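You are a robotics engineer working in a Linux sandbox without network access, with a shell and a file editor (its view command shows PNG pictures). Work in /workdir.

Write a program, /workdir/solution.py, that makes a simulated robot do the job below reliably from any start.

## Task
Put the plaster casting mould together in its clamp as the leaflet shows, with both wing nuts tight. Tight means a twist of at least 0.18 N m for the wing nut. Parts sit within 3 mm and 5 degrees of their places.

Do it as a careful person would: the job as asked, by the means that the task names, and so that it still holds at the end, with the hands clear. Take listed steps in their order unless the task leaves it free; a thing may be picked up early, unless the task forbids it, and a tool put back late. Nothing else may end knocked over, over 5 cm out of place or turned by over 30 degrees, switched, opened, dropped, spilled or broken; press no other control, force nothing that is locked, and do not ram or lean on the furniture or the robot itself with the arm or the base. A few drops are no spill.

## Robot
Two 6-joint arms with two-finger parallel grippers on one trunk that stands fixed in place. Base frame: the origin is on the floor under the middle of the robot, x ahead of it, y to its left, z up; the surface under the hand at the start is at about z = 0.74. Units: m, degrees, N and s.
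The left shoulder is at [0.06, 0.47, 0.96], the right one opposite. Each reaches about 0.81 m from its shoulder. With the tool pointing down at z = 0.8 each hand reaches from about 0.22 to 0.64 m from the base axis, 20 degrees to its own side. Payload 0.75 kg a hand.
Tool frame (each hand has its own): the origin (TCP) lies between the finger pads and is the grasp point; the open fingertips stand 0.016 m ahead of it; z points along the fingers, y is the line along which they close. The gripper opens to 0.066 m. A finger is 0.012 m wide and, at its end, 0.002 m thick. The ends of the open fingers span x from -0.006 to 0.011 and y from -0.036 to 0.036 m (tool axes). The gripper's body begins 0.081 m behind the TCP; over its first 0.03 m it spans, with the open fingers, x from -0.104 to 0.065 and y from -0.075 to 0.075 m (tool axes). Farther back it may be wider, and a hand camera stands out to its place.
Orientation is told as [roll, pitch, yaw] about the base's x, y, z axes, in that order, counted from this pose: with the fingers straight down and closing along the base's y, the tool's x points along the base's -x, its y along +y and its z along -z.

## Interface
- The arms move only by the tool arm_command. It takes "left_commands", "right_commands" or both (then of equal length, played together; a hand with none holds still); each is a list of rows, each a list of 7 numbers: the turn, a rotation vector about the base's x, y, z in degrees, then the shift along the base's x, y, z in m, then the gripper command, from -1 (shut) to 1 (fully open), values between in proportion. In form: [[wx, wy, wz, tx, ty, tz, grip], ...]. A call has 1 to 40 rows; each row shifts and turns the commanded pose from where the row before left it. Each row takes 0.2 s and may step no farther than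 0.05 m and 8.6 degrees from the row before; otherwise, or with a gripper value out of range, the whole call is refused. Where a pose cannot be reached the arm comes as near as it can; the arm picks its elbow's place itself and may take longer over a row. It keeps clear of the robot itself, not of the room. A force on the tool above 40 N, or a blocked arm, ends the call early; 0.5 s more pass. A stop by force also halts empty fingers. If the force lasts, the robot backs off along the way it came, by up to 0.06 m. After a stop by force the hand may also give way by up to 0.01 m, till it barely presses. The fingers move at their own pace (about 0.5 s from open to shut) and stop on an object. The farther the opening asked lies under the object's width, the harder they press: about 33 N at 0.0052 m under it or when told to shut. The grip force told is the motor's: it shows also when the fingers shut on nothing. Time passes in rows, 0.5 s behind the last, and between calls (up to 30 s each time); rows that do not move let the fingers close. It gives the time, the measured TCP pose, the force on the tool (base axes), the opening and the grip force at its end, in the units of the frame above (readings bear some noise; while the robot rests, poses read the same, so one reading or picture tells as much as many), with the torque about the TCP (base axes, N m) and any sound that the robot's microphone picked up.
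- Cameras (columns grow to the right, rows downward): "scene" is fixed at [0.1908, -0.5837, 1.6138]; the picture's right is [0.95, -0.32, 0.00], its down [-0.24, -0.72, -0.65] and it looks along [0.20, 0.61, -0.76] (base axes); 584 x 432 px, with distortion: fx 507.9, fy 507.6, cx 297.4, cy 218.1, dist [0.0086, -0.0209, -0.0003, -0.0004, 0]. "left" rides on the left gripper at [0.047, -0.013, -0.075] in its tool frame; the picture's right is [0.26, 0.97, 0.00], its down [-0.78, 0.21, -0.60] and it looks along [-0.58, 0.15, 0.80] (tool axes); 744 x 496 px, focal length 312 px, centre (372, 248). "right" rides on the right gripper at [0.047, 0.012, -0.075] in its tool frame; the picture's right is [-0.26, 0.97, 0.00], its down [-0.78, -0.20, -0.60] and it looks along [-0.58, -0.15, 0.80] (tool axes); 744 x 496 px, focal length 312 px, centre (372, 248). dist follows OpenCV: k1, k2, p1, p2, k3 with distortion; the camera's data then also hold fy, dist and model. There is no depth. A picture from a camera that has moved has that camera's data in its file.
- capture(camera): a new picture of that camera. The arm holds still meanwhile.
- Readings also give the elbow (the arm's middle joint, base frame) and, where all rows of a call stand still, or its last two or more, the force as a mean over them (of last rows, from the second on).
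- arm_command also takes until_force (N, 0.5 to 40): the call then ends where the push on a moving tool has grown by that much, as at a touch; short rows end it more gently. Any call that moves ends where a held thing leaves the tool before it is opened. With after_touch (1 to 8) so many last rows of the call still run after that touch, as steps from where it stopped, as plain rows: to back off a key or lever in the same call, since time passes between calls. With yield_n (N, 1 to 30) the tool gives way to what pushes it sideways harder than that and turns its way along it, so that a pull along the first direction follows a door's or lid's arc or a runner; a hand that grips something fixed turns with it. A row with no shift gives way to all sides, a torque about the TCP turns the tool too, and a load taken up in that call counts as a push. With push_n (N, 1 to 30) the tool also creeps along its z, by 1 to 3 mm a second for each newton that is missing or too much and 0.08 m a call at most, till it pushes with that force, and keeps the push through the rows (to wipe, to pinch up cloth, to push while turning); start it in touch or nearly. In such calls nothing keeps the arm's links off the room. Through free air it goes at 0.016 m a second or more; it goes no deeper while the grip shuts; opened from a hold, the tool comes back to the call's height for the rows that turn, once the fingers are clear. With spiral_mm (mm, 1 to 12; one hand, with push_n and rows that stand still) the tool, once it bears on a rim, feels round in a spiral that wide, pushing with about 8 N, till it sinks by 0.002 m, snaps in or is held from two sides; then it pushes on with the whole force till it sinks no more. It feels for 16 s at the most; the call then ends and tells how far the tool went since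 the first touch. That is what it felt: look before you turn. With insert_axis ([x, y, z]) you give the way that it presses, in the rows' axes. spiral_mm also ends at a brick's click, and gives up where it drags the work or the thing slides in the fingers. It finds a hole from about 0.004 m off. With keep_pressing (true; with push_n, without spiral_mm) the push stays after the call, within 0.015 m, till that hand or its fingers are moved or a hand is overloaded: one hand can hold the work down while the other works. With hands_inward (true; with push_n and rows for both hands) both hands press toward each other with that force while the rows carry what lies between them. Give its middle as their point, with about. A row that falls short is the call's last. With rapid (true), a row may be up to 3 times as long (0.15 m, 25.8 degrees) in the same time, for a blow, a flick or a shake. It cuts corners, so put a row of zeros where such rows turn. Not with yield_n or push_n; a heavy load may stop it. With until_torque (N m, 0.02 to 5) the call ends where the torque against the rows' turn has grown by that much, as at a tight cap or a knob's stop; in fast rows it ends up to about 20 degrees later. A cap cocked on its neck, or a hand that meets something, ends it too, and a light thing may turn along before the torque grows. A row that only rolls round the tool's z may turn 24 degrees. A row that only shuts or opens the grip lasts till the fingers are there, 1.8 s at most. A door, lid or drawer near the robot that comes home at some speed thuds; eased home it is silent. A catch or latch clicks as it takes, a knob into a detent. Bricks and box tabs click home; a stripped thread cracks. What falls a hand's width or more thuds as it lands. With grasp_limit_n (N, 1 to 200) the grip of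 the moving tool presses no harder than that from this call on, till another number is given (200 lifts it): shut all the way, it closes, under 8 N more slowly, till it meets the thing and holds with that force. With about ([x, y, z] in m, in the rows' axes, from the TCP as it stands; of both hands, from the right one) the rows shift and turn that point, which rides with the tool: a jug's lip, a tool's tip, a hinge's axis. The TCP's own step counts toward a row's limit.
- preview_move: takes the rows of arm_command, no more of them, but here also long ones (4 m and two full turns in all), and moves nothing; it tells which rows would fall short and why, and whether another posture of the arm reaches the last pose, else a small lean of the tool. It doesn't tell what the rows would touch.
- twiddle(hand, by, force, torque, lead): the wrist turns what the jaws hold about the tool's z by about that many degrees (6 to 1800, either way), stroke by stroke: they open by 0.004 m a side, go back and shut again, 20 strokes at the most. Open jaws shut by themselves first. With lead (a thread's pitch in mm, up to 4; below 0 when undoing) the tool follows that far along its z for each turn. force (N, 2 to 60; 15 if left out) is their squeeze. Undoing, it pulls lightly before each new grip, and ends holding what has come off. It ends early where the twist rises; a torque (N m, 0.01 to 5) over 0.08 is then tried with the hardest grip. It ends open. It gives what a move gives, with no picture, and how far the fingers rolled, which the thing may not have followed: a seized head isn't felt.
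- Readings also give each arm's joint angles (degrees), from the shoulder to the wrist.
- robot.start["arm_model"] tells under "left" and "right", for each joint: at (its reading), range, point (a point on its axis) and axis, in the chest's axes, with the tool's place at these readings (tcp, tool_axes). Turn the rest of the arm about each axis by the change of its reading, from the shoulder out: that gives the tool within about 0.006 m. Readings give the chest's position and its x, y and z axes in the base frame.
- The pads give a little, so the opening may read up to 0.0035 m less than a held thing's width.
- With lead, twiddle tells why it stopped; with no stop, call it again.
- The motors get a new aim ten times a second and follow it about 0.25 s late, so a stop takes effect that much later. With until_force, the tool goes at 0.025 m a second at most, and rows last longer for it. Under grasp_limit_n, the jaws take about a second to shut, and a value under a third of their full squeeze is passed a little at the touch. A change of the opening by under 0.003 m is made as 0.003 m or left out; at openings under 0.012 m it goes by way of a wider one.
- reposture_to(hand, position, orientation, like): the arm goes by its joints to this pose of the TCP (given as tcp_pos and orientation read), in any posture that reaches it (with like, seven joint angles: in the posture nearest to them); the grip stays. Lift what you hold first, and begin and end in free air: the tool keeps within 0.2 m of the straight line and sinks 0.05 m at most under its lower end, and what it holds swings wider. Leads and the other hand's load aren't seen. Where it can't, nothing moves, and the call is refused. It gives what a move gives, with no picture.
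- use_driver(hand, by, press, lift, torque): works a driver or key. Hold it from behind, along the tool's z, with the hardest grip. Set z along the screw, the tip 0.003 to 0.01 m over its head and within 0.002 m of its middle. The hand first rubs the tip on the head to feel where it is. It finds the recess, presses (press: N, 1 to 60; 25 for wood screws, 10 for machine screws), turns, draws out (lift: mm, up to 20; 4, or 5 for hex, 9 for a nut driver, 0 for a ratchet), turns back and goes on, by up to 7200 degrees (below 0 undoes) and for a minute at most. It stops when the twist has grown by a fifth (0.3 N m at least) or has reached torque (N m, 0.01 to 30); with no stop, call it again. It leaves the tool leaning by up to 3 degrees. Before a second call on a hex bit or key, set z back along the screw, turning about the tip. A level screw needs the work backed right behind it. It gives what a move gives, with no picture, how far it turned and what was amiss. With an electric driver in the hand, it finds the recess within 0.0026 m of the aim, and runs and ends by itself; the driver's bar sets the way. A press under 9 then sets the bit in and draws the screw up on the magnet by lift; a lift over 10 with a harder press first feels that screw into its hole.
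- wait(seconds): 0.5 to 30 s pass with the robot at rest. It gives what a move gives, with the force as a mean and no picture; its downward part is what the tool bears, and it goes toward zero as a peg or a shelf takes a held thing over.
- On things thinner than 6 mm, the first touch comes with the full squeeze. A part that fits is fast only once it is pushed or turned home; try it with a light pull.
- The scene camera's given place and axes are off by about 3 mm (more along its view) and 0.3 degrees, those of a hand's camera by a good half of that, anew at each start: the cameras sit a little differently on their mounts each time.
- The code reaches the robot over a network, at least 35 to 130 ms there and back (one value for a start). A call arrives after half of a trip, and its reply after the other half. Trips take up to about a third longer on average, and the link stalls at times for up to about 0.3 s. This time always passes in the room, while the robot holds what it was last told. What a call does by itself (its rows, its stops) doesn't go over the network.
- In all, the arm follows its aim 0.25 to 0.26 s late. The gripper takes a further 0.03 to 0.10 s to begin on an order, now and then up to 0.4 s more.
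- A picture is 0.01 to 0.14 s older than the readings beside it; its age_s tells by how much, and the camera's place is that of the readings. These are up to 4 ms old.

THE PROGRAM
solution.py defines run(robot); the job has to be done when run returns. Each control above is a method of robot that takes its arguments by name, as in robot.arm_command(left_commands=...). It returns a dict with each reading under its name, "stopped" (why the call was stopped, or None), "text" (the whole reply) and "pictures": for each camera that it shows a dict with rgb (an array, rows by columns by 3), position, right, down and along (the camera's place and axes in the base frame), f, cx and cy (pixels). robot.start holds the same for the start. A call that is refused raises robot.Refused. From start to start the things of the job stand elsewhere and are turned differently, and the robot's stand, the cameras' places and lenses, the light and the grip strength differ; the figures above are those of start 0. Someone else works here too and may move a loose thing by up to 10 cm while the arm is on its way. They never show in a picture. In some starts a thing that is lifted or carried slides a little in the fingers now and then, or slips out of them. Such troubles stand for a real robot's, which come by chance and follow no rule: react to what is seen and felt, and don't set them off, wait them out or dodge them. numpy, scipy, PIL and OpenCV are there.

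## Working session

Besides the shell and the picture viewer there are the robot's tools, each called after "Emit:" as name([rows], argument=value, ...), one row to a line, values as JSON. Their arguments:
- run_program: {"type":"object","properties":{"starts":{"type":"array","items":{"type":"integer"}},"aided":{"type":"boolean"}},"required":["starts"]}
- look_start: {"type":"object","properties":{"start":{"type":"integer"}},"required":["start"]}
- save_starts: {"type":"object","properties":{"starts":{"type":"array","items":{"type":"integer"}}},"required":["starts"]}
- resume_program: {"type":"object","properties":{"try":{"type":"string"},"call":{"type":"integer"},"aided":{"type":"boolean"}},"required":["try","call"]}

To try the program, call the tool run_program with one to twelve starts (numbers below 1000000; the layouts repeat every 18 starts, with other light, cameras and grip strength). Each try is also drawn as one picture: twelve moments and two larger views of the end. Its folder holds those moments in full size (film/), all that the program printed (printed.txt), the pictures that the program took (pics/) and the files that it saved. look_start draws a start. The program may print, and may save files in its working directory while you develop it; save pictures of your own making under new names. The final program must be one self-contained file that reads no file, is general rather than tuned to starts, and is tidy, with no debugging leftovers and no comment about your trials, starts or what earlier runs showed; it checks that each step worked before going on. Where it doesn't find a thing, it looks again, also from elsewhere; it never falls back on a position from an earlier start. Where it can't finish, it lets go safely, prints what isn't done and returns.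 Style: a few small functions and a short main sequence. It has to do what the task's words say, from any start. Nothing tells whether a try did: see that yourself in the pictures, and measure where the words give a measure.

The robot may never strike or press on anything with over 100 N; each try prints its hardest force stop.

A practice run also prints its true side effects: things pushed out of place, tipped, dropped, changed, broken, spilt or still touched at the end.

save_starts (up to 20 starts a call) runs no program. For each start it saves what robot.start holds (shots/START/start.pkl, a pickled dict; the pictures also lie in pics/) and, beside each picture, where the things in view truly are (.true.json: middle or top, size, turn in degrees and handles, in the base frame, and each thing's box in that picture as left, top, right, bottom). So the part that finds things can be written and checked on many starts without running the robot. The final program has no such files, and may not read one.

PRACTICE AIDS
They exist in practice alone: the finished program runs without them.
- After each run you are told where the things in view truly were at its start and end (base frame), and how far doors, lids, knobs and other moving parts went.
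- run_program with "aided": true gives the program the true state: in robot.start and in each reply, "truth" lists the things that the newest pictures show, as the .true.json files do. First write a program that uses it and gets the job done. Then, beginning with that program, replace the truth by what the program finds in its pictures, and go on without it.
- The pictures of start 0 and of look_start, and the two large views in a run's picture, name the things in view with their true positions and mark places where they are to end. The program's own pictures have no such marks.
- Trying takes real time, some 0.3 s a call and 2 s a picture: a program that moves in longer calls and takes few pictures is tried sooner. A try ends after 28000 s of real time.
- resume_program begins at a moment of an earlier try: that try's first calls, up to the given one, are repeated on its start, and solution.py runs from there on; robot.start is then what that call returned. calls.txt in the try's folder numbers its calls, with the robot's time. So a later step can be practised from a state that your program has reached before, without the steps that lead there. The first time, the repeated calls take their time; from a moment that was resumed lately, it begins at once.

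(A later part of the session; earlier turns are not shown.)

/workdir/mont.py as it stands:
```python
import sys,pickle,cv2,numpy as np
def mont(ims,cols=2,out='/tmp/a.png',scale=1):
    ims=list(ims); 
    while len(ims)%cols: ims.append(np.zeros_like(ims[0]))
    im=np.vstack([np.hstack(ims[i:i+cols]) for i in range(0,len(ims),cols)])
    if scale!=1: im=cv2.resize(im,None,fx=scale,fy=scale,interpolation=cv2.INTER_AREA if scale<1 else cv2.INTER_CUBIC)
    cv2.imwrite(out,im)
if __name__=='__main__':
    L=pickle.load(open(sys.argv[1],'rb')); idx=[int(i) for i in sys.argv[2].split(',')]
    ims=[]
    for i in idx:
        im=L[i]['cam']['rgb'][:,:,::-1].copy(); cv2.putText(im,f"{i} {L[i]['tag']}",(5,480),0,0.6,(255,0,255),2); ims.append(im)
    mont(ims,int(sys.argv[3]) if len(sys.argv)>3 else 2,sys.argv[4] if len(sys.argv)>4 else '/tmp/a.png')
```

```bash
cd /workdir; ls; cat runs/071_start154/printed.txt | tail -60
```

```text
base.py
build.py
dev
mont.py
old
pics
runs
shots
solution.py
src
start0
survey.py
topview.py
[210 472s]   held w 15.8 sc 0.9268292784690857 [  7.9 -36.1  72.3  -0.6   4.6  -0. ] off [-3.3 -0.3 17.9] rot [ 0.  -0.1  0.2] err [ 2.7 -1.4  0.9]
[212 476s]   settle 2 calls miss [0.2 1.1 2.9] max 1.6 q [ 59.  35.  86.   1.  56. -35.]
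[213 476s] look 68 right le83 co93 si91 jump [ 0.3 -0.1 -0.1  0.2  0.2  0.2] 0.5s
[213 476s]   held w 15.8 sc 0.9101911783218384 [  7.9 -35.8  72.4  -0.8   4.6  -0. ] off [-1.6 -1.4  6. ] rot [-0.2  0.8 -0.1] err [ 2.9 -1.3  1. ]
[216 479s]   settle 3 calls miss [0.1 0.2 0.7] max 0.4 q [ 59.  35.  86.   1.  55. -35.]
[220 483s] look 69 right cl82 le83 co87 si100 si51 jump [ 0.7 -0.7 -0.3  0.   0.   0.1] 0.6s
[220 483s] PLACED side off [ 1.   1.2  0.   0.  -0.  -0.2] score 1.00 
[220 483s] MARK placed
[220 483s] PLAN side at [318.8 -48.9  35. ] left t-15 s0 l0 w16 cost 0.5 seat margin 5 0.2s
[225 494s] look 70 left cl94 le83 si100 jump [ 0.4 -2.1 -0.2 -0.1 -0.1 -0.1] 0.3s
[226 495s]   settle 1 calls miss [-0.2  0.3 -0.2] max 0.3 q [ 61.  42.  70.   8.  55. -34.]
[227 495s] look 71 left le83 si100 jump [ 0.2 -0.6 -0.2 -0.2  0.2 -0.1] 0.3s
[228 497s]   settle 1 calls miss [ 0.5  0.2 -0.6] max 0.6 q [ 62.  45.  69.   8.  54. -34.]
[231 499s] look 72 left le83 si92 jump [-0.1 -0.4 -0.5 -0.1  0.2  0. ] 0.3s
[231 499s]   held w 16.2 sc 0.922500491142273 [ 18.1  36.4  69.1  23.4  -0.2 177.8] err [ 3.3 -0.2 -0.4]
[231 499s] PICK side left t-15 s0 l0 w16 w 16.2 in hand [ 0.2 -0.4  0.5  0.  -0.  -0.7] score 0.92
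[231 499s] PLACE side right side [  0.   0.  14.   0.   0. 180.] cost 0.0
[236 515s] look 73 left cl86 le83 fo84 ba95 si81 si91 si81 si64 nu86 jump [ 1.1  0.4 -0.3 -0.1 -0.2 -0.1] 0.9s
[237 515s] look 74 right cl66 le83 fo93 co87 si89 si59 si69 si50 jump [ 0.9  0.1 -0.3  0.  -0.1  0.3] 0.9s
[237 515s]   held w 16.0 sc 0.8898321986198425 [ 18.3  35.9  69.3  23.5  -0.8 177.6] off [ -0.4 -18.7  84.1] rot [-0.6 -0.3  0.2] err [ 3.7 -1.8  0.1]
[238 520s]   settle 1 calls miss [ 1.  -2.3  1.8] max 3.0 q [ 49.  51.  37. -12.  85.  48.]
[240 522s] look 75 left cl78 le83 fo89 ba83 si81 si99 si66 nu79 jump [ 0.5 -0.1  0.7 -0.   0.1 -0.3] 0.8s
[241 522s] look 76 right cl62 le83 fo91 co94 si83 si59 si71 jump [-0.3 -1.  -0.9  0.1 -0.1 -0. ] 0.8s
[241 522s]   held w 16.0 sc 0.8306164741516113 [ 18.2  36.1  69.6  23.3  -0.7 177.5] off [  0.1 -16.5  26.2] rot [-0.2 -0.7 -0.7] err [ 3.9 -1.   0.2]
[244 528s]   settle 3 calls miss [1.4 1.1 0.8] max 1.9 q [ 48.  49.  52. -12.  70.  49.]
[245 528s] look 77 left cl59 le83 fo20 ba79 si81 si100 si68 nu78 jump [-0.1 -0.3 -0.1 -0.   0.1  0. ] 0.9s
[246 528s] look 78 right cl64 le83 fo96 co88 si77 si65 si68 jump [-0.1 -1.8 -0.1  0.  -0.   0. ] 0.9s
[246 528s]   held w 16.0 sc 0.7965793013572693 [ 18.8  35.6  69.   23.9  -1.2 177.4] off [-2.  -6.  14.8] rot [-0.4  0.5  0.2] err [ 3.4 -1.9 -0.2]
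[248 533s]   settle 2 calls miss [-0.5  1.7 -2.5] max 2.0 q [ 48.  49.  52. -13.  70.  49.]
[250 534s] look 79 left cl74 le83 fo57 ba79 si80 si96 si62 nu71 jump [-0.1  0.4  0.3  0.2  0.2 -0.2] 0.9s
[251 534s] look 80 right cl63 le83 fo97 co83 si90 si73 si62 jump [-0.3  0.4 -1.   0.2 -0.1  0.1] 0.9s
[251 534s]   held w 16.0 sc 0.9047619104385376 [ 19.2  35.2  69.4  24.6  -1.8 177.2] off [-1.1 -3.3  6.2] rot [-0.9  0.1 -0. ] err [ 4.2 -0.9  0.2]
[253 540s] look 81 left cl74 le83 fo0 ba76 si81 si97 si?48 nu72 jump [ 0.1 -0.2  0.6 -0.1  0.  -0.1] 2.7s
[254 540s] look 82 right cl63 le83 fo98 co84 si91 si72 si?55 si93 jump [-0.3 -0.6 -0.4  0.1 -0.1  0. ] 5.4s
[254 540s]   held w 15.8 sc 0.9064884781837463 [ 19.6  34.5  69.6  24.8  -2.9 177. ] off [1.2 2.  0.5] rot [-0.7  0.   0.2] err [ 4.6 -1.7  0.5]
[257 552s] look 83 left cl83 le83 fo12 ba96 si70 si100 si?62 si82 nu81 jump [-0.3  0.9 -0.4  0.2 -0.   0. ] 2.5s
[258 552s] look 84 right cl63 le83 fo98 co91 si93 si72 si?58 jump [-0.4 -1.5  0.  -0.   0.   0. ] 5.4s
[258 552s] PLACED side off [0. 0. 0. 0. 0. 0.] score 0.93 
[258 552s] MARK placed
[262 570s] look 85 scene cl72 le83 fo69 co80 ba95 si92 si87 si88 si96 nu?47 nu?0  3.2s
[262 570s] RESCUE side at [586.   1.  24.] ridge r 704 dir 222
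[262 570s] shoving now inf 3s
[262 570s] RESCUED False side at [586.   1.  24.] ridge r 704 dir 222
[262 570s] MARK rescued
[263 570s] look 86 scene cl69 le83 fo69 co79 ba93 si92 si87 si? si96 nu?47 nu?0  15.8s
[266 598s] look 87 left cl75 le83 si75 si84 si93 nu? nu85 jump [-2.   0.3  0.1  0.   0.3 -0.1] 52.1s
[266 598s] RESCUE side at [585.   2.  24.] ridge r 703 dir 222
[266 598s] shoving now inf 3s
[266 598s] RESCUED False side at [585.   2.  24.] ridge r 703 dir 222
[266 598s] MARK rescued
[269 633s] look 88 scene cl73 le83 fo69 co80 ba94 si91 si87 si? si96 nu?55 nu?7  15.5s
[272 654s] look 89 left cl77 le83 si71 si83 si95 nu? nu83 jump [ 0.2 -0.3 -0.3 -0.1  0.  -0.1] 49.0s
[272 654s] RESCUE side at [585.   2.  24.] ridge r 703 dir 222
[272 654s] shoving now inf 3s
[272 654s] RESCUED False side at [585.   2.  24.] ridge r 703 dir 222
[272 654s] MARK rescued
Stopped: the front side could not be put in place. Not done: front side, collar, bar, left wing nut, right wing nut, tightening.
[274 689s] MARK end
[274 689s] real 2002 cpu 400
                                                                                                                                                                                                                                                                                                                                                                                                                                                                                                                                                                                                                                                                                                                                                                                                                                                                                                                                                                                                                                                                                                                                                                                                                                                                                                                                                                                                    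                                                                                                                                                                                                                                                                                                                                                                                                                                                                                                                                                                                                                                                                                                                                                                                                                                                                                                                                                                                                                                                                                                                                                                                                
```

```bash
cd /workdir; cat src/p8_main.py src/p7_nuts.py
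```

```text
# ---------------------------------------------------------------- the job

def withdraw(cell):
    """Put down whatever is held and take both hands out of the way."""
    for action in (set_down, Cell.park):
        try:
            action(cell)
        except Trouble as trouble:
            print(f"While withdrawing, {trouble}.")


def run(robot):
    cell = Cell(robot)
    try:
        cell.survey()
        fetch_early(cell)
        for _ in range(4):
            assemble(cell)
            if fasten(cell):
                break
        else:
            raise Trouble("the wing nuts do not get tight")
        print("The mould is together and both wing nuts are tight.")
    except Trouble as trouble:
        missing = [step.name for step in undone(cell)]
        print(f"Stopped: {trouble}. Not done: {', '.join(missing + ['tightening'])}.")
    withdraw(cell)


# ---------------------------------------------------------------- the wing nuts

PITCH, SINK = 1.25, 4
PASSING, SPINNING, TIGHTENING = 52, 22, 19
PIVOT = np.array([[0, 0, TIP[2]]])
LAST_ROLL, BACKLASH, LONG_STROKE, SHORT_STROKE = 165, 38, 155, 52
SNUG, TIGHT = 0.3, 0.68


class Spanner:
    """Turns a wing nut by pushing on its wings with both fingertips, which works with a tilted hand too."""

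    def __init__(self, cell, nut):
        self.cell, self.nut, self.stays, self.resists = cell, nut, False, False
        for self.tilt, self.arm in product(range(4, 50, 3), cell.arms):
            if np.isfinite(strain(self.arm, self.pose(), self.pose(raised=True))):
                return
        raise Trouble(f"the {nut.seat.name} is out of reach")

    def pose(self, roll=0, raised=False):
        point = self.nut.pose()[:3, 3] + [0, 0, 6 + self.tilt / 12 + raised * (20 + 0.4 * self.tilt)]
        return (shift(*point) @ turn("z", bearing(point - SHOULDER[self.arm.hand])) @ turn("y", -self.tilt) @ DOWN
                @ turn("z", roll) @ shift(*-PIVOT[0]))

    def roll(self):
        return SIGNS[self.arm.hand][5] * self.arm.linkage.q[5]

    def roll_to(self, roll, **options):
        goal = np.r_[self.arm.command[:5], SIGNS[self.arm.hand][5] * roll]
        self.arm.send(self.arm.rows(goal, 1), **options)

    def torque(self):
        return -self.arm.tool.pose()[:3, 2] @ self.arm.reply[self.arm.hand + "_torque"]

    def stopped_by(self, cause):
        return cause in (self.arm.reply["stopped"] or "")

    def to_go(self):
        """How far the nut has to turn till it meets the bar; beyond that, it clamps the mould."""
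        return 360 * THREAD / PITCH - self.nut.turned

    def look(self):
        """See where the nut is; it may have turned by any angle."""
        view, nut = self.cell.look(self.arm), self.nut
        if nut.score is not None and nut.score < 0.7:
            measure_from([view], nut, [nut.local() @ turn("z", a) for a in range(0, 180, 15)], PLAY["nut"])
            if nut.score < 0.2:
                raise Trouble(f"the {nut.seat.name} is not to be seen on its rod")

    def approach(self):
        self.cell.park(but=self.arm)
        self.arm.opening = PASSING
        self.cell.travel(self.arm, self.pose(raised=True))
        self.look()

    def engage(self, opening):
        """Set the fingertips between the wings; gives the roll at which they will meet them."""
        wings = bearing(inv(self.pose())[:3, :3] @ self.nut.pose()[:3, 1])
        first = (wings + LAST_ROLL) % 180 - LAST_ROLL
        self.roll_to(first)
        self.arm.settle(self.pose(first), PIVOT, 1.3)
        self.arm.grip(opening)
        return first + BACKLASH

    def release(self, met):
        """Rise clear of the wings and look; gives how far the nut has turned."""
        nut, pushed = self.nut, max(0, self.roll() - met)
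        before = bearing(nut.local()[:, 0])
        nut.put(nut.seat.pose @ shift(z=-PITCH * (nut.turned + pushed) / 360) @ turn("z", before - pushed),
                PLAY["nut"], self.cell.clamp)
        self.arm.opening = PASSING
        self.arm.slide(self.pose(self.roll() - 8, raised=True))
        self.arm.synchronise()
        self.look()
        turned = (before - bearing(nut.local()[:, 0]) - pushed / 2 + 90) % 180 - 90 + pushed / 2
        nut.turned += turned
        return turned

    def run_down(self, spare):
        """Spin the nut down till it has only spare left to go, or till it won't go on in the last half turn."""
        self.approach()
        stalled = 0
        for _ in range(45):
            left = self.to_go() - spare
            if left < (210 if stalled > 3 else 25):
                return
            met = self.engage(SPINNING)
            self.roll_to(min(LAST_ROLL, met + min(LONG_STROKE, left + 25 * stalled)), until_torque=SNUG)
            snug = self.stopped_by("torque")
            stalled = stalled + 1 + 3 * snug if abs(self.release(met)) < 15 or snug else 0
        if self.to_go() > 400:
            raise Trouble(f"the {self.nut.seat.name} does not run down its thread")

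    def tighten(self):
        """Make one short stroke in small steps, and note how the nut stands up to it. A tilted hand feels less."""
        self.approach()
        met = self.engage(TIGHTENING)
        self.arm.slide(shift(z=-SINK) @ self.arm.tool.pose())
        for roll in np.arange(met, met + SHORT_STROKE + 1, 4):
            self.roll_to(roll)
            self.resists = self.torque() > TIGHT - self.tilt / 100
            if self.resists or self.stopped_by("force"):
                break
        self.stays = self.release(met) < 15

    def holds(self):
        """A tilted hand may slip off the wings short of the full twist; then the nut must be well beyond the bar."""
        return self.stays and self.to_go() < (10 if self.resists else -40)


def fasten(cell):
    """Run both nuts down and tighten them by turns; gives whether both hold.

    The nut that is harder to reach goes home first, while the other is just near enough to keep the bar from tipping.
    A much tilted hand may knock it half a turn back unseen, so it then goes on till the nut is felt to bear.
    """
    near, far = sorted((Spanner(cell, seated(cell, step)) for step in STEPS[-2:]), key=lambda spanner: spanner.tilt)
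    try:
        for spanner, spare in ((near, 220), (far, -60 - 180 * (far.tilt > 14)), (near, 0)):
            spanner.run_down(spare)
        for spanner in [near, far] * 7:
            spanner.tighten()
            if near.holds() and far.holds() and (near.resists or far.resists):
                return True
    except Trouble as trouble:
        print(f"Trying again, since {trouble}.")
        confirm(cell, spanner.nut)
    return False
```

```bash
cd /workdir; cat src/p6z_tipped.py; cd dev; python ev.py 71.154 | cut -c1-220
```

```text
# ---------------------------------------------------------------- parts that have fallen awkwardly

PRESS, HOVER, HANDY = 11, 4, 5
Stroke = namedtuple("Stroke", "cost arm path opening", defaults=(np.inf, None, None, None))


def stroke(cell, thing, T, options):
    """Of several strokes at a part that lies at T, the cheapest that an arm has the reach and the room for."""
    def allowed(a, k):
        arm, (_, _, path, opening) = cell.arms[a], options[k]
        return (all(clearance(fingers(opening), path[0] @ shift(z=-back), thing.shape, T) > 1 for back in (0, 22))
                and all(fits(cell, arm, thing, tool, opening) for tool in path))

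    paths = np.array([option.path for option in options])
    table = np.array([take_costs(arm, paths, np.eye(4)).mean(1) + [option.cost for option in options] for arm in cell.arms])
    for a, k in cheapest(table, allowed):
        return options[k]._replace(cost=table[a, k], arm=cell.arms[a])
    return Stroke()


def raising(cell, side, T):
    """How to set one open fingertip on a lying side, close to its sole, with the other one lower and beyond it."""
    on_back = T[2, 1] < 0
    edge = shift(y=44.8 if on_back else 15.6)
    standing = T @ edge @ turn("x", 90 if on_back else -95) @ inv(edge)
    if abs(T[2, 1]) < 0.98 or any(clearance(side.shape, standing, *body) < 10 for body in cell.obstacles(but=[side])):
        return Stroke()
    x, y, z = carry(T, np.array([0, 22.8 if on_back else 44.8, 5]))
    options = []
    for slope, lean, flip in product((19, 26), range(-40, 41, 10), (1, -1)):
        opening = min(WIDEST, round((19 if on_back else 23) / np.sin(np.radians(slope))))
        tool = (shift(x, y, z + HOVER + 4 * abs(np.sin(np.radians(lean)))) @ turn("z", bearing(T[:3, 2])) @ turn("y", -slope)
                @ turn("x", lean) @ turn("z", 90 * flip) @ DOWN @ shift(y=flip * (opening / 2 + 1)) @ shift(*-TIP))
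        options.append(Stroke((slope - 19) / 2 + (lean / 20) ** 2, None, [tool, tool @ shift(z=-30)], opening))
    return stroke(cell, side, T, options)


def roll_up(cell, side, best):
    """Stand up a side, which is too big to grasp when it lies: a fingertip presses on it and, as it shuts, rolls it over its edge."""
    arm, tool = best.arm, inv(side.pose()) @ best.path[0]
    arm.opening = best.opening
    if close_in(cell, arm, side, tool):
        hovering, T = arm.command, side.pose() @ tool
        ahead = -unit(side.pose()[:3, 2] * [1, 1, 0])
        arm.press(shift(z=-HOVER) @ T, ahead * max(0, 20 * abs(T[2, 1]) - 6) - [0, 0, PRESS])
        arm.grip(0)
        arm.send(arm.rows(hovering, 0.15))
    arm.follow([arm.aim(arm.within_reach(arm.tool.pose() @ shift(z=-back))) for back in (15, 30, 50, 70)], 0.2)


def pushes(cell, thing):
    """Ways of fingertips that push a part along the table into free room, each with the pose in which it leaves the part."""
    T, obstacles = thing.pose(), cell.obstacles(but=[thing])
    middle = thing.middle()
    under = shift(*middle[:2]) @ turn("z", bearing(T[:3, 2 if tipped(T) else 0]))
    points = carry(inv(under) @ T, thing.shape.points)
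    half, room = points.max(0), min(12, *(clearance(thing.shape, T, *obstacle) - 1 for obstacle in obstacles))
    for face, share, skew in product(range(4), (-0.7, -0.35, 0, 0.35, 0.7), (-20, 0, 20)):
        contact = turn("z", 90 * face) @ shift(half[face % 2] + 4, share * half[1 - face % 2], points[:, 2].min() + 8)
        point, push = contact[:3, 3], -(contact @ turn("z", skew))[:3, 0]
        step = twist(10 * np.r_[push, 0, 0, np.degrees(np.cross(point, push)[2]) / (0.5 * half[:2] @ half[:2])])
        way, at = [np.r_[carry(under @ contact, np.array([18, 0, 0])), 0], np.r_[carry(under, point), 0]], under
        for k in range(1, 13):
            at = at @ step
            way.append(np.r_[carry(at, point), k * bearing(step[:, 0])])
            end = at @ inv(under) @ T
            if at[0, 3] < min(310, middle[0]) or any(clearance(thing.shape, end, *body) < room for body in obstacles):
                break
            if k % 2:
                yield np.array(way), end


def sweeping(cell, thing, way):
    """The stroke that takes the shut fingertips along a way, given as rows of a point and a turn."""
    heading = bearing(way[0, :3] - SHOULDER[cell.nearest_arm(way[0, :3]).hand])
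    return stroke(cell, thing, thing.pose(), [Stroke((tilt / 30) ** 2, None, [
        shift(x, y, z) @ turn("z", heading) @ turn("y", -tilt) @ turn("z", roll + turned) @ DOWN @ shift(*-TIP)
        for x, y, z, turned in way], 0) for tilt in range(0, 56, 11) for roll in (0, -90, 90, 180)])


def toppling(cell, side):
    """The push that lays a side on its two ridges if it is balanced on one mitre."""
    T = side.pose()
    if not 0.6 < T[2, 1] < 0.8:
        return Stroke()
    top, outward = carry(T, np.array([np.sign(T[2, 0]) * 25, 44.8, 35])), unit(T[:3, 1] * [1, 1, 0])
    return sweeping(cell, side, np.array([np.r_[top + outward * way, 0] for way in (18, 0, -15, -30)]))


def shoving(cell, thing, now):
    """The push after which a part is clearly easier to raise or to take than now, if any."""
    def hardship(T):
        astray = 30 + norm(spots - carry(T, thing.shape.centre)[:2], axis=1).min(initial=300) / 10
        return min(astray, raising(cell, thing, T).cost) if thing.kind == "side" and tipped(T) else astray

    spots = np.array([spot.local[:2, 3] for spot in spots_for(cell, thing)]).reshape(-1, 2)
    now = min(now, hardship(thing.pose()))
    ranked = sorted(((hardship(end) + len(way) / 8, way) for way, end in pushes(cell, thing)), key=lambda option: option[0])
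    strokes = (sweeping(cell, thing, way) for cost, way in ranked if cost < now - 1)
    return next((s for s in strokes if s.arm), Stroke())


def shove(cell, thing, best):
    arm, path = best.arm, inv(thing.pose()) @ best.path
    arm.opening = 0
    if close_in(cell, arm, thing, path[0]):
        path = thing.pose() @ path
        arm.follow([arm.aim(T) for T in path], 0.15)
        thing.put(shift(*(path[-1] - path[1])[:2, 3] * 0.8) @ thing.pose(), FIRM)
        arm.slide(path[-2])
    back_off(arm)


def rescue(cell, thing):
    """Make a part that can't be taken to its place as it lies easier to take; gives whether there was a way."""
    cell.margin = 3
    if thing.kind == "nut" and tipped(thing.pose()) and raise_nut(cell, thing):
        return True
    rolling = pushing = Stroke()
    if thing.kind == "side" and tipped(thing.pose()):
        rolling, pushing = raising(cell, thing, thing.pose()), toppling(cell, thing)
    if rolling.cost > HANDY and not pushing.arm:
        pushing = shoving(cell, thing, rolling.cost)
    if not (pushing.arm or rolling.arm):
        return False
    try:
        shove(cell, thing, pushing) if pushing.arm else roll_up(cell, thing, rolling)
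    except Trouble as trouble:
        print(f"Trying again, since {trouble}.")
    thing.lose()
    cell.find([thing])
    return True


def raise_nut(cell, nut):
    """Take a nut by its wing tips and turn it upright, or lay it where that can be done; gives whether there was a way."""
    spots = spots_for(cell, nut)
    targets = [Target(spot.local @ shift(z=9.6 * abs(np.sin(np.radians(lean)))) @ turn("y", lean), spot.cost / 4 + abs(lean) / 10)
               for spot in spots for lean in range(-30, 31, 15)]
    poses = np.array([spot.local @ turn("z", flip) @ FALLEN["nut"][0] for spot in spots for flip in (0, 180)])
    turning = [g for g in grasps("lying nut") if g.firm and g.pose[2, 2] < -0.2]
    table = np.array([[take_costs(arm, poses, g.pose) + g.cost for g in turning] for arm in cell.arms])
    targets += [Target(poses[p], 15 + table[a, g, p]) for a, g, p in cheapest(
        table, lambda a, g, p: fits(cell, cell.arms[a], nut, poses[p] @ turning[g].pose, WIDEST), SHORTLIST)]
    move = best_move(cell, nut, targets)
    if move.arm:
        carry_out(cell, move)
    return bool(move.arm)
== 071_start154 survey 31 | 43#12 side l t-45/w16 * 
  !! Trying again, since the side has slipped out of the hand.
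  | 61#17 nut l t-20/l-10/w38 * () | 79#23 foot l t0/w42 (3,0) | 113#36 side l t5/l-5/w16 (0) | 145#47 side r t5/w16 * () | 170#53 side l t5/w16 (13,1) | 207#66 side r t-5/w16 * () | 231#72 side l t-15/w16 (15,6,0) 
     262#85 RESCUE side at [586. 1. 24.] ridge r 704 dir 222 
     262#85 RESCUED False side at [586. 1. 24.] ridge r 704 dir 222 
     266#87 RESCUE side at [585. 2. 24.] ridge r 703 dir 222 
     266#87 RESCUED False side at [585. 2. 24.] ridge r 703 dir 222 
     272#89 RESCUE side at [585. 2. 24.] ridge r 703 dir 222 
     272#89 RESCUED False side at [585. 2. 24.] ridge r 703 dir 222 
  !! Stopped: the front side could not be put in place. Not done: front side, collar, bar, left wing nut, right wing nut, tightening.
  real 2002 cpu 400
```

View /workdir/runs/071_start154/film.png

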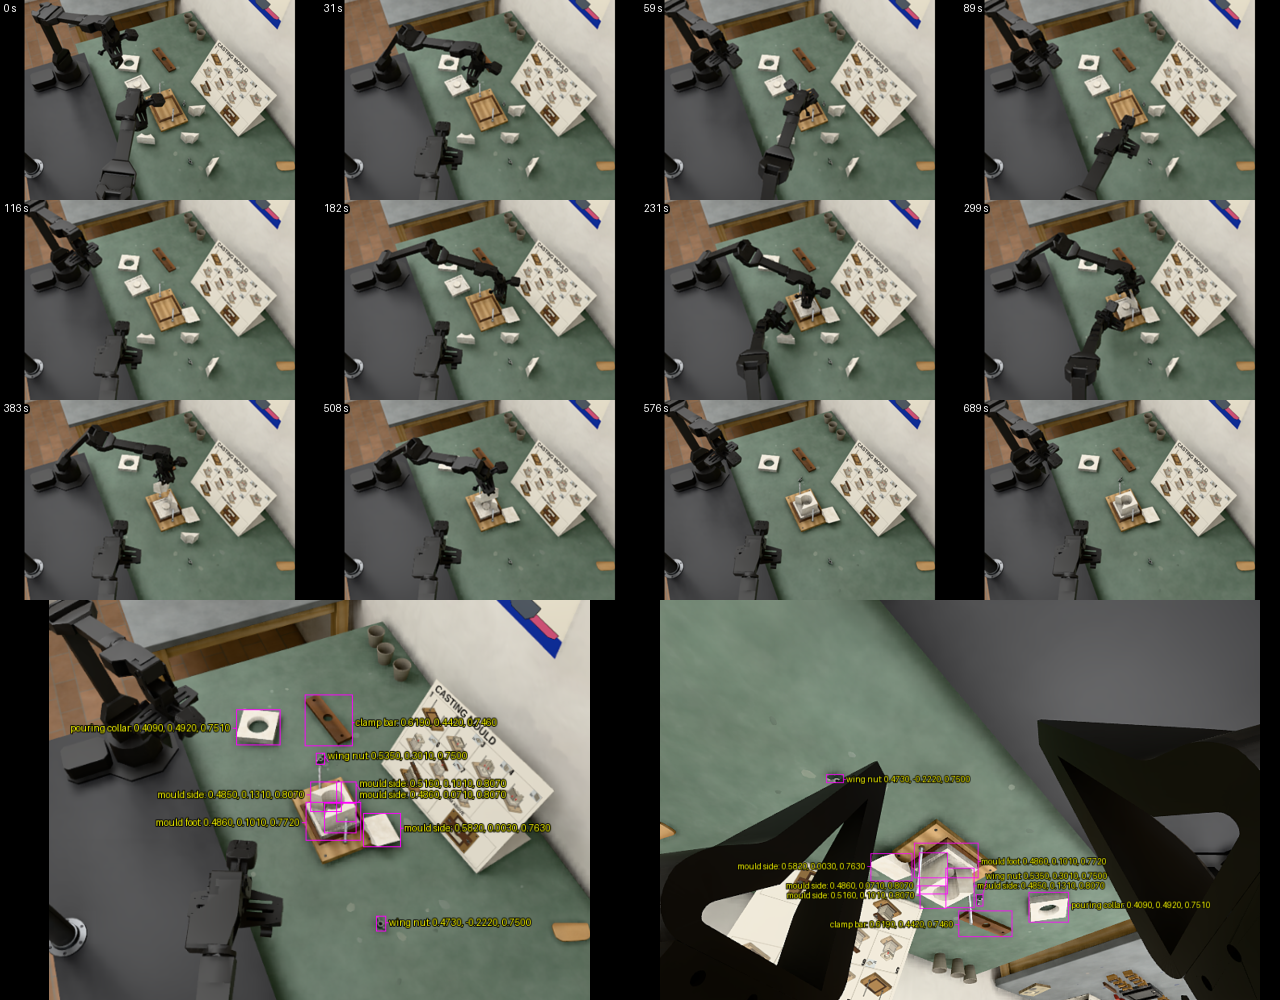

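```bash
cd /workdir; sed -n 1,60p runs/071_start154/printed.txt | cut -c1-230; ls runs/071_start154 | head -40; cat dev/lib.py
```

```text
[5 8s] look 1 scene cl80 le83 fo76 co81 ba94 si98 si98 si96 si96 nu? nu?  13.7s
[8 27s] look 2 left cl96 le83 ba97 si96 si100 si97 nu? nu? jump [-6.9 -1.5 -0.5 -0.9 -0.2 -1.3] 3.6s
[11 33s] look 3 left cl96 le83 fo100 co97 si94 si96 nu76 nu? jump [ 0.1  0.3  0.6 -0.1  0.  -0.1] 3.7s
[14 42s] look 4 left cl94 le83 si94 si86 si100 nu97 nu? jump [ 1.2 -0.3 -0.8  0.   0.1 -0. ] 2.5s
[19 53s] look 5 right cl94 le83 fo98 ba93 si75 si100 nu91 nu? jump [-2.2  3.6 -1.8 -0.3  0.   3.4] 3.0s
[22 59s] look 6 right cl92 le83 fo99 co80 ba100 si98 nu89 nu? jump [ 0.4  0.6  0.7  0.   0.1 -0. ] 3.4s
[25 67s] look 7 right cl96 le83 fo99 ba91 si98 si100 nu87 nu? jump [ 0.4 -0.6 -1.   0.2 -0.2  0. ] 2.5s
[28 75s] look 8 scene cl80 le83 fo77 co80 ba92 si98 si99 si97 si97 nu?5 nu?  4.2s
[31 82s] look 9 right cl92 le83 ba98 si97 si96 si100 si100 nu76 nu78 jump [ 0.4 -0.9  0.2  0.   0.   0.1] 2.2s
[31 82s] MARK surveyed
[37 99s] look 10 left le83 si100 nu81 jump [-0.3 -1.9  0.5 -0.1  0.1 -0. ] 0.4s
[38 101s]   settle 1 calls miss [-0.7  1.  -1.9] max 1.4 q [ 44.  60.  47. -32.  36.  44.]
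[39 101s] look 11 left le83 si99 jump [ 0.1 -0.1 -0.  -0.   0.2 -0.1] 0.3s
[40 102s]   settle 1 calls miss [ 1.2  0.7 -0.2] max 1.4 q [ 44.  66.  37. -29.  39.  40.]
[43 105s] look 12 left le83 si29 jump [ 0.4 -0.3 -0.3  0.   0.1 -0.1] 0.2s
[43 105s]   held w 18.1 sc 0.7537651658058167 [ 48.7 -37.3  51.    4.   45.3   9.3] err [ 3.  -1.8 -0.4]
[43 105s] PICK side left t-45 s0 l0 w16 w 18.1 in hand [ 0.3  0.8 -0.3  7.1  0.4  6.9] score 0.75
[43 105s] PLACE side spot [566.1 334.9   0.    0.    0.   60. ] cost 2.9
[44 110s] STOPPED stopped in row 5 (left hand): the held thing left the tool; the commanded pose is now the measured one
Trying again, since the side has slipped out of the hand.
[47 116s] look 13 scene cl78 le83 fo77 co80 ba94 si98 si98 si? si97 nu?4 nu?0  19.2s
[50 141s] look 14 left cl65 le83 si100 si98 si85 nu90 nu84 jump [ 0.   0.1 -0.1 -0.2 -0.1 -0. ] 45.2s
[54 174s] look 15 left cl94 le83 si94 si70 nu87 jump [-0.1  0.4  0.7 -0.2  0.1 -0.3] 0.6s
[55 176s]   settle 1 calls miss [ 2.  -0.1  2.7] max 2.2 q [32. 60. 47. 11. 55. -4.]
[56 176s] look 16 left cl89 le83 si?49 nu87 jump [ 0.6  0.1 -0.4  0.1  0.1 -0. ] 1.3s
[58 179s]   settle 2 calls miss [-0.4 -0.  -0.7] max 0.5 q [32. 65. 41. 11. 56. -3.]
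[61 182s] look 17 left cl88 le83 si?36 nu83 jump [-0.  -0.  -1.  -0.2  0.1  0.1] 1.1s
[61 182s]   held w 38.4 sc 0.8257072567939758 [  10.     2.5   23.8  -31.5  -16.7 -174.4] off [  27.6 -242.8   22.3] rot [ 0.8 -0.6 88.4] err [ 4.7 -2.   1.5]
[61 182s] PICK nut left t-20 s0 l-10 w38 w 38.4 in hand [ 1.5  0.3 -0.6 -0.9  0.5  0.4] score 0.83
[61 182s] PLACE nut spot [540. 300.   0.   0.   0. 120.] cost 2.7
[64 189s] look 18 left cl45 le83 si? nu83 jump [ 0.4 -0.5  0.1 -0.  -0.1 -0.1] 0.5s
[64 189s]   held w 38.2 sc 0.8279721736907959 [  10.3    2.9   24.5  -31.3  -18.4 -173.2] off [-2.1  2.1 12.6] rot [ 1.  -0.6 -0.5] err [ 5.7 -1.1  0.7]
[65 191s]   settle 1 calls miss [1.2 0.8 1.4] max 1.6 q [ 11.  43.  84.  29.  54. -65.]
[66 191s] look 19 left cl39 le83 si? nu84 jump [ 0.6 -0.  -0.3 -0.1  0.1 -0.1] 0.5s
[66 191s]   held w 38.2 sc 0.8417441844940186 [  10.2    3.1   24.7  -31.2  -19.1 -173.1] off [-0.6 -0.3  7.5] rot [ 0.4 -0.2 -0.3] err [ 6.3 -1.3  0.6]
[67 193s]   settle 1 calls miss [ 0.3  1.4 -0.4] max 1.5 q [ 11.  44.  84.  30.  54. -65.]
[71 198s] look 20 left cl77 le83 ba100 si?54 nu86 jump [ 0.3  0.1 -0.4 -0.1  0.  -0.4] 1.9s
[71 198s] PLACED nut off [-0.9 -1.  -0.   0.   0.   1.1] score 0.86 
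[71 198s] MARK placed
[71 198s] PLAN foot at [402.  311.2  14.5] left t0 s0 l0 w42 cost 0.3 seat margin 5 0.3s
[73 204s] look 21 left cl83 le83 fo100 co97 ba85 si? nu87 jump [ 1.5 -2.   0.1  0.   0.1 -0.1] 0.7s
[74 206s]   settle 1 calls miss [-0.3  0.8 -1.1] max 1.0 q [ 25.  23. 114.  -1.  45.   0.]
[75 206s] look 22 left cl86 le83 fo100 co99 si? nu94 jump [-0.1 -0.6  0.1 -0.1  0.1 -0.1] 0.7s
[76 208s]   settle 1 calls miss [-0.1  0.5 -1.5] max 0.7 q [ 25.  26. 114.  -1.  41.   0.]
[79 211s] look 23 left le83 fo86 co98 si? nu91 jump [-0.4  1.1 -2.1  0.2 -0.  -0.1] 0.6s
[79 211s]   held w 41.1 sc 0.8645133376121521 [  3.4  -0.   31.6   0.2  -0.2 -30.2] err [ 4.8 -1.   2.2]
[79 211s] PICK foot left t0 s0 l0 w42 w 41.1 in hand [ 0.1  0.1  0.6  0.2 -0.2 -0.2] score 0.86
[79 211s] PLACE foot foot [ 0.  0. 18.  0.  0.  0.] cost 0.0
[84 226s] look 24 left cl90 le83 fo84 si98 jump [ 0.1 -3.6  4.4  0.1  0.2  0.2] 0.5s
[85 226s] look 25 right cl60 le83 fo58 ba96 si100 si60 nu68 jump [ 0.6 -0.1 -0.2 -0.   0.4  0.1] 0.8s
[85 226s]   held w 41.1 sc 0.8461996912956238 [  3.4  -0.   31.6   0.1  -0.2 -30.2] off [ 3.  -0.9 18.7] rot [ 0.2 -0.6  0. ] err [ 4.3 -1.5  0.2]
[86 231s]   settle 1 calls miss [-1.3  0.1  0.6] max 1.5 q [41. 56. 48. -1. 77. 10.]
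[87 231s] look 26 left cl90 le83 fo84 si100 jump [ 0.6 -0.4 -0.1 -0.  -0.2 -0.1] 0.4s
[88 231s] look 27 right cl59 le83 fo56 ba97 si98 si62 nu75 jump [ 0.9  0.1 -0.  -0.   0.1  0.1] 0.9s
[88 231s]   held w 41.1 sc 0.8426681160926819 [  3.4  -0.   31.6   0.2  -0.2 -30.2] off [ 0.9 -0.2 14.1] rot [ 0.1 -0.1  0.1] err [ 4.3 -1.8  0.6]
[91 237s]   settle 3 calls miss [ 0.7 -0.1 -2.4] max 1.3 q [41. 56. 49. -1. 77. 10.]
[93 239s] look 28 left cl88 le83 fo81 si95 jump [ 1.  -0.6  0.2 -0.1 -0.1 -0.2] 0.4s
[94 239s] look 29 right cl73 le83 fo89 ba96 si100 si62 nu73 jump [ 1.1 -0.2 -0.  -0.1  0.1  0. ] 0.9s
[94 239s]   held w 41.1 sc 0.8896675705909729 [  3.3  -0.   31.6   0.1  -0.5 -30.2] off [ 0.3 -1.   2.9] rot [-0.6 -0.3 -0.2] err [ 4.7 -1.3  0.4]
[96 244s] look 30 left cl86 le83 fo84 si100 jump [ 0.5 -0.2 -0.3 -0.  -0.1 -0.1] 0.5s
calls.txt
film
film.png
look_001.pkl
look_002.pkl
look_003.pkl
look_004.pkl
look_005.pkl
look_006.pkl
look_007.pkl
look_008.pkl
look_009.pkl
look_010.pkl
look_011.pkl
look_012.pkl
look_013.pkl
look_014.pkl
look_015.pkl
look_016.pkl
look_017.pkl
look_018.pkl
look_019.pkl
look_020.pkl
look_021.pkl
look_022.pkl
look_023.pkl
look_024.pkl
look_025.pkl
look_026.pkl
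look_027.pkl
look_028.pkl
look_029.pkl
look_030.pkl
look_031.pkl
look_032.pkl
look_033.pkl
look_034.pkl
look_035.pkl
look_036.pkl
look_037.pkl
import sys,os,glob,pickle,json,time
os.environ.setdefault('OMP_NUM_THREADS','1'); os.environ.setdefault('OPENBLAS_NUM_THREADS','1')
for f in sorted(glob.glob('/workdir/src/p*.py')): exec(compile(open(f).read(),f,'exec'))
np.set_printoptions(linewidth=200,suppress=True,precision=2)
sys.path.insert(0,'/workdir')
from mont import mont
def draw(view,z=1,things=None):
    im=cv2.resize(np.ascontiguousarray(view.rgb[:,:,::-1]).astype(np.uint8),None,fx=z,fy=z,interpolation=cv2.INTER_CUBIC)
    for t in things or view.known():
        o=Outline(view,t,2000); off,sure=o.match(1.5)
        for p,a,b in zip(o.pixels,off,sure): cv2.circle(im,tuple(((p+.5)*z-.5).round().astype(int)),1 if z>1 else 0,(255,0,0) if abs(a)<1.5 and b>.15 else (0,0,255),-1)
    return im
def truths(s):
    out={}
    for f in sorted(glob.glob(f'/workdir/shots/{s}/pics/*.true.json')):
        for x in json.load(open(f))['things']: out[(x['name'],tuple(x['centre']))]=x
    return [(x['name'].split()[-1],x['centre'][0]*1000,x['centre'][1]*1000,x['yaw']) for x in out.values()]
exec(compile(open('/workdir/dev/tail.py').read(),'tail.py','exec'))
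if not os.environ.get("LOUD"): say=lambda *a:0
def rundir(r):
    r=str(r).split('.'); return glob.glob('/workdir/runs/%03d_start%s'%(int(r[0]),r[1] if len(r)>1 else '*'))[0]
class Replay:
    Refused=KeyError
    def __init__(s): s.start=pickle.load(open('/workdir/shots/0/start.pkl','rb')); s.pic=None
    def capture(s,camera): return {'pictures':{camera:s.pic}}
def load(r,n,when='after'):
    d=pickle.load(open(rundir(r)+'/look_%03d.pkl'%n,'rb')); R=Replay(); R.pic=d['pic']; c=Cell(R); restore(c,d[when])
    arm={a.hand:a for a in c.arms}.get(d['hand'])
    v=View(d['pic'],arm.camera if arm else c.scene,c.things+([a.fingers for a in c.arms] if arm else []))
    return c,arm,v,d
```

```bash
cd /workdir; cat src/p5_plan.py
```

```text
# ---------------------------------------------------------------- choosing grasps

BACK_OFF, REGRASP, DEAD_END, SHORTLIST = 45, 2.5, 40, 40
Pinch = namedtuple("Pinch", "place direction width opening cost slant lean past", defaults=(0, 0, 0, 0))
PINCHES = {
    "foot": [Pinch((0, 0, 15), a, 42, 62, past=5) for a in range(0, 180, 15)],
    "side": [Pinch((0, 37, z), 0, 16, 36, cost, slant=40, lean=20) for z, cost in ((53, 0), (58, 1.5))],
    "collar": [Pinch(carry(turn("z", a), np.array([0, 43, 8.5])), a, 24, 44, slant=30) for a in range(0, 360, 90)],
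    "bar": [Pinch((0, y, 3), 90, 50, 66, (y / 30) ** 2, slant=16) for y in range(-60, 61, 15)]
    + [Pinch((x, 0, 3), 90, 10, 24, cost=5, lean=20) for x in (-20, 20)],
    "nut": [Pinch((0, 0, 7), 0, 38, 58, slant=20, lean=15, past=5)]
    + [Pinch((0, 0, 2.5), a, 18, 52, cost=2, lean=10, past=7) for a in range(60, 121, 5)]
    + [Pinch((0, y, 10), 90, 4, 22, cost=3, slant=24, lean=10, past=5) for y in (-17, 17)],
    "lying nut": [Pinch((12, 0, 1), 0, 38, 52, slant=24, past=5)],
}


class Grasp:
    """The tool tilts about the line of the jaws. To reach far it may also slant or lean; the part then gives way."""

    def __init__(self, pinch, rest, flip, tilt, slant, lean):
        self.width, self.tilt, self.slant, self.lean = pinch.width, tilt, slant, lean
        self.opening = min(WIDEST, round(pinch.opening + (abs(slant) + abs(lean)) * (pinch.width > 10) / 2))
        x, y, z = pinch.place
        z = max(z, min(z, 2.5) + self.opening / 2 * abs(np.sin(np.radians(lean)))) + 5.5 * abs(np.sin(np.radians(tilt)))
        self.at = inv(rest) @ shift(x, y, z) @ turn("z", pinch.direction + flip)
        self.firm = slant == 0 and abs(lean) <= 5 and pinch.width > 5
        self.awkward = (max(0, abs(tilt) - 30) / 8) ** 2 + pinch.cost  # What it costs more to seat a part so.
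        self.cost = pinch.cost + (tilt / 30) ** 2 + abs(slant) / 4 + abs(lean) / 3
        self.past = pinch.past * np.sin(np.radians(tilt))  # Tilted fingers reach past the middle of a round part.
        self.pose = self.skewed(1)

    def skewed(self, share):
        return (self.at @ turn("z", share * self.slant) @ shift(x=-self.past)
                @ turn("x", share * self.lean) @ turn("y", self.tilt) @ DOWN @ shift(*-TIP))


@lru_cache(None)
def grasps(kind):
    rest = FALLEN["nut"][0] if kind == "lying nut" else np.eye(4)
    return [Grasp(pinch, rest, *angles) for pinch in PINCHES[kind] for angles in product(
        (0, 180), range(-55, 56, 5), np.unique(np.linspace(-pinch.slant, pinch.slant, 9)), range(-pinch.lean, pinch.lean + 1, 5))]


class Target:
    """Where a part may go, the cost of going there, and how high above it a part that misses would land."""

    def __init__(self, local, cost, step=None, base=None):
        self.local, self.cost, self.step, self.base = local, cost, step, base
        self.rim, self.outward, self.wall = (step.rim, step.outward, step.wall) if step else (0, 0, 0)

    def pose(self, height=0, outward=0):
        return shift(z=height) @ (self.base.pose() if self.base else np.eye(4)) @ self.local @ shift(y=outward)

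    def above(self):
        return self.pose(self.rim + 16, 2 * self.outward)

    def entrance(self):
        return self.pose(self.wall + 14, 4 * self.outward) if self.wall else self.above()

    def opening(self, width):
        """How far the fingers open to let go here; a part that leans needs room to right itself."""
        return min(WIDEST, round(width + 12 + 2 * np.degrees(np.arccos(min(1, self.local[2, 2])))))


def strain(arm, tools, above, wary=1):
    """What it costs an arm to work at these tool poses and at those above them; infinite if it can't."""
    q = arm.aim(tools)
    stretch = np.maximum(*(norm(wrist(arm.hand, T), axis=-1) for T in (tools, above)))
    fine = (stretch < REACH - 2) & ((q > LIMITS[0]) & (q < LIMITS[1])).all(-1)
    cost = wary * (np.maximum(0, stretch - 575) / 20) ** 2 + (q[..., 3] / 90) ** 2 + (q[..., 5] / 130) ** 4 + (20 / q[..., 4]) ** 2
    return np.where(fine, cost, np.inf)


def take_costs(arm, poses, grasp):
    return strain(arm, poses @ grasp, shift(z=20) @ poses @ grasp)


def put_costs(arm, targets, tools):
    """For each target and each of these grasps, the cost of putting the part there; it may turn a little in the hand."""
    poses, above = (np.array(column)[:, None] @ tools for column in zip(*((t.pose(), t.above()) for t in targets)))
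    return strain(arm, poses, above, wary=3) + [[t.cost] for t in targets]


def fits(cell, arm, thing, T, opening):
    """Whether the opened hand has room at T and on its way there."""
    obstacles = cell.obstacles(but=[thing]) + TABLE_AND_TRUNK
    return all(clearance(*body, *obstacle) > cell.margin for back in (5, BACK_OFF)
               for body in arm.body(T @ shift(z=-back), opening) for obstacle in obstacles)


def can_take(cell, arm, thing, grasp):
    return (clearance(gripper(grasp.opening - 5, arm.hand), grasp.pose, thing.shape, np.eye(4)) > -0.1
            and fits(cell, arm, thing, thing.pose() @ grasp.pose, grasp.opening))


def cheapest(table, allowed, count=1):
    """The indices of the lowest finite entries of a table that are allowed."""
    order = np.argsort(table, None)[:min(15 * SHORTLIST, np.isfinite(table).sum())]
    return list(islice((i for i in zip(*np.unravel_index(order, table.shape)) if allowed(*i)), count))


def free_spots(cell, thing, seats):
    """Targets on the table; the best are those from which a part can be taken to a seat with a new grasp."""
    firm = [g for g in grasps(thing.kind) if g.firm]
    table = np.array([put_costs(arm, seats, np.array([g.pose for g in firm])) + [g.cost + g.awkward for g in firm]
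                      + thing.failures[arm] for arm in cell.arms])
    endings = cheapest(table, lambda a, s, g: fits(
        cell, cell.arms[a], thing, seats[s].pose() @ firm[g].pose, seats[s].opening(firm[g].width)), SHORTLIST)
    poses = np.array([shift(x, y) @ turn("z", yaw) @ shift(*-thing.shape.centre[:2]) for x in range(320, 620, 55)
                      for y in range(-400, 401, 50) for yaw in range(0, SYMMETRY[thing.kind], 30)])
    onward = np.min([np.full(len(poses), DEAD_END)] + [
        table[a, s, g] + take_costs(cell.arms[a], poses, firm[g].pose) for a, s, g in endings], 0)
    obstacles = cell.obstacles(but=[thing])
    return [Target(T, REGRASP + thing.regrasps + cost) for T, cost in zip(poses, onward)
            if carry(T, thing.shape.sole)[:, 0].min() > 280
            and all(clearance(thing.shape, T, *obstacle) >= 30 for obstacle in obstacles)]


def best_target(cell, arm, thing, tool, width, targets):
    """The cheapest target for a part in this grasp, with its cost."""
    table = put_costs(arm, targets, tool[None])[:, 0] if targets else np.zeros(0)
    for (t,) in cheapest(table, lambda t: fits(cell, arm, thing, targets[t].pose() @ tool, targets[t].opening(width))):
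        return table[t], targets[t]
    return np.inf, None


Move = namedtuple("Move", "cost thing arm grasp targets", defaults=(np.inf, None, None, None, None))


def discourage(move):
    """Make moves like one that has failed dearer."""
    move.thing.failures[move.arm] += 1
    for grasp in grasps(move.thing.kind):
        grasp.cost += grasp.width == move.grasp.width and abs(grasp.tilt - move.grasp.tilt) <= 10


def access(cell, thing):
    """The least cost of taking a part at all."""
    options = grasps(thing.kind)
    table = np.array([take_costs(arm, thing.pose(), np.array([g.pose for g in options])) + [g.cost for g in options]
                      for arm in cell.arms])
    return min([np.inf] + [table[i] for i in cheapest(table, lambda a, g: can_take(cell, cell.arms[a], thing, options[g]))])


def best_move(cell, thing, targets):
    """The cheapest way to take a part to one of the targets."""
    best, seating = Move(), any(t.step for t in targets)
    usable = [g for g in grasps("lying " * bool(tipped(thing.pose())) + thing.kind) if g.firm or not seating]
    tools = np.array([g.pose for g in usable])
    for arm in cell.arms if targets else ():
        taking = take_costs(arm, thing.pose(), tools) + [g.cost + seating * g.awkward for g in usable] + thing.failures[arm]
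        least = taking + (put_costs(arm, targets, tools).min(0) if seating else min(t.cost for t in targets))
        for (g,) in cheapest(least, lambda g: can_take(cell, arm, thing, usable[g]), SHORTLIST):
            if least[g] < best.cost:
                cost = taking[g] + best_target(cell, arm, thing, tools[g], usable[g].width, targets)[0]
                best = Move(cost, thing, arm, usable[g], targets) if cost < best.cost else best
    return best


def plan(cell, things, seats):
    """The best next move of one of the things: to a seat, or to a spot where it can be grasped better; if any."""
    for cell.margin in (5, 3, 1):
        moves = [best_move(cell, thing, seats) for thing in things]
        if min(move.cost for move in moves) > REGRASP + 2:
            moves += [best_move(cell, thing, free_spots(cell, thing, seats)) for thing in things]
        best = min(moves, key=lambda move: move.cost)
        if best.cost < DEAD_END:
            return best
    return None
```

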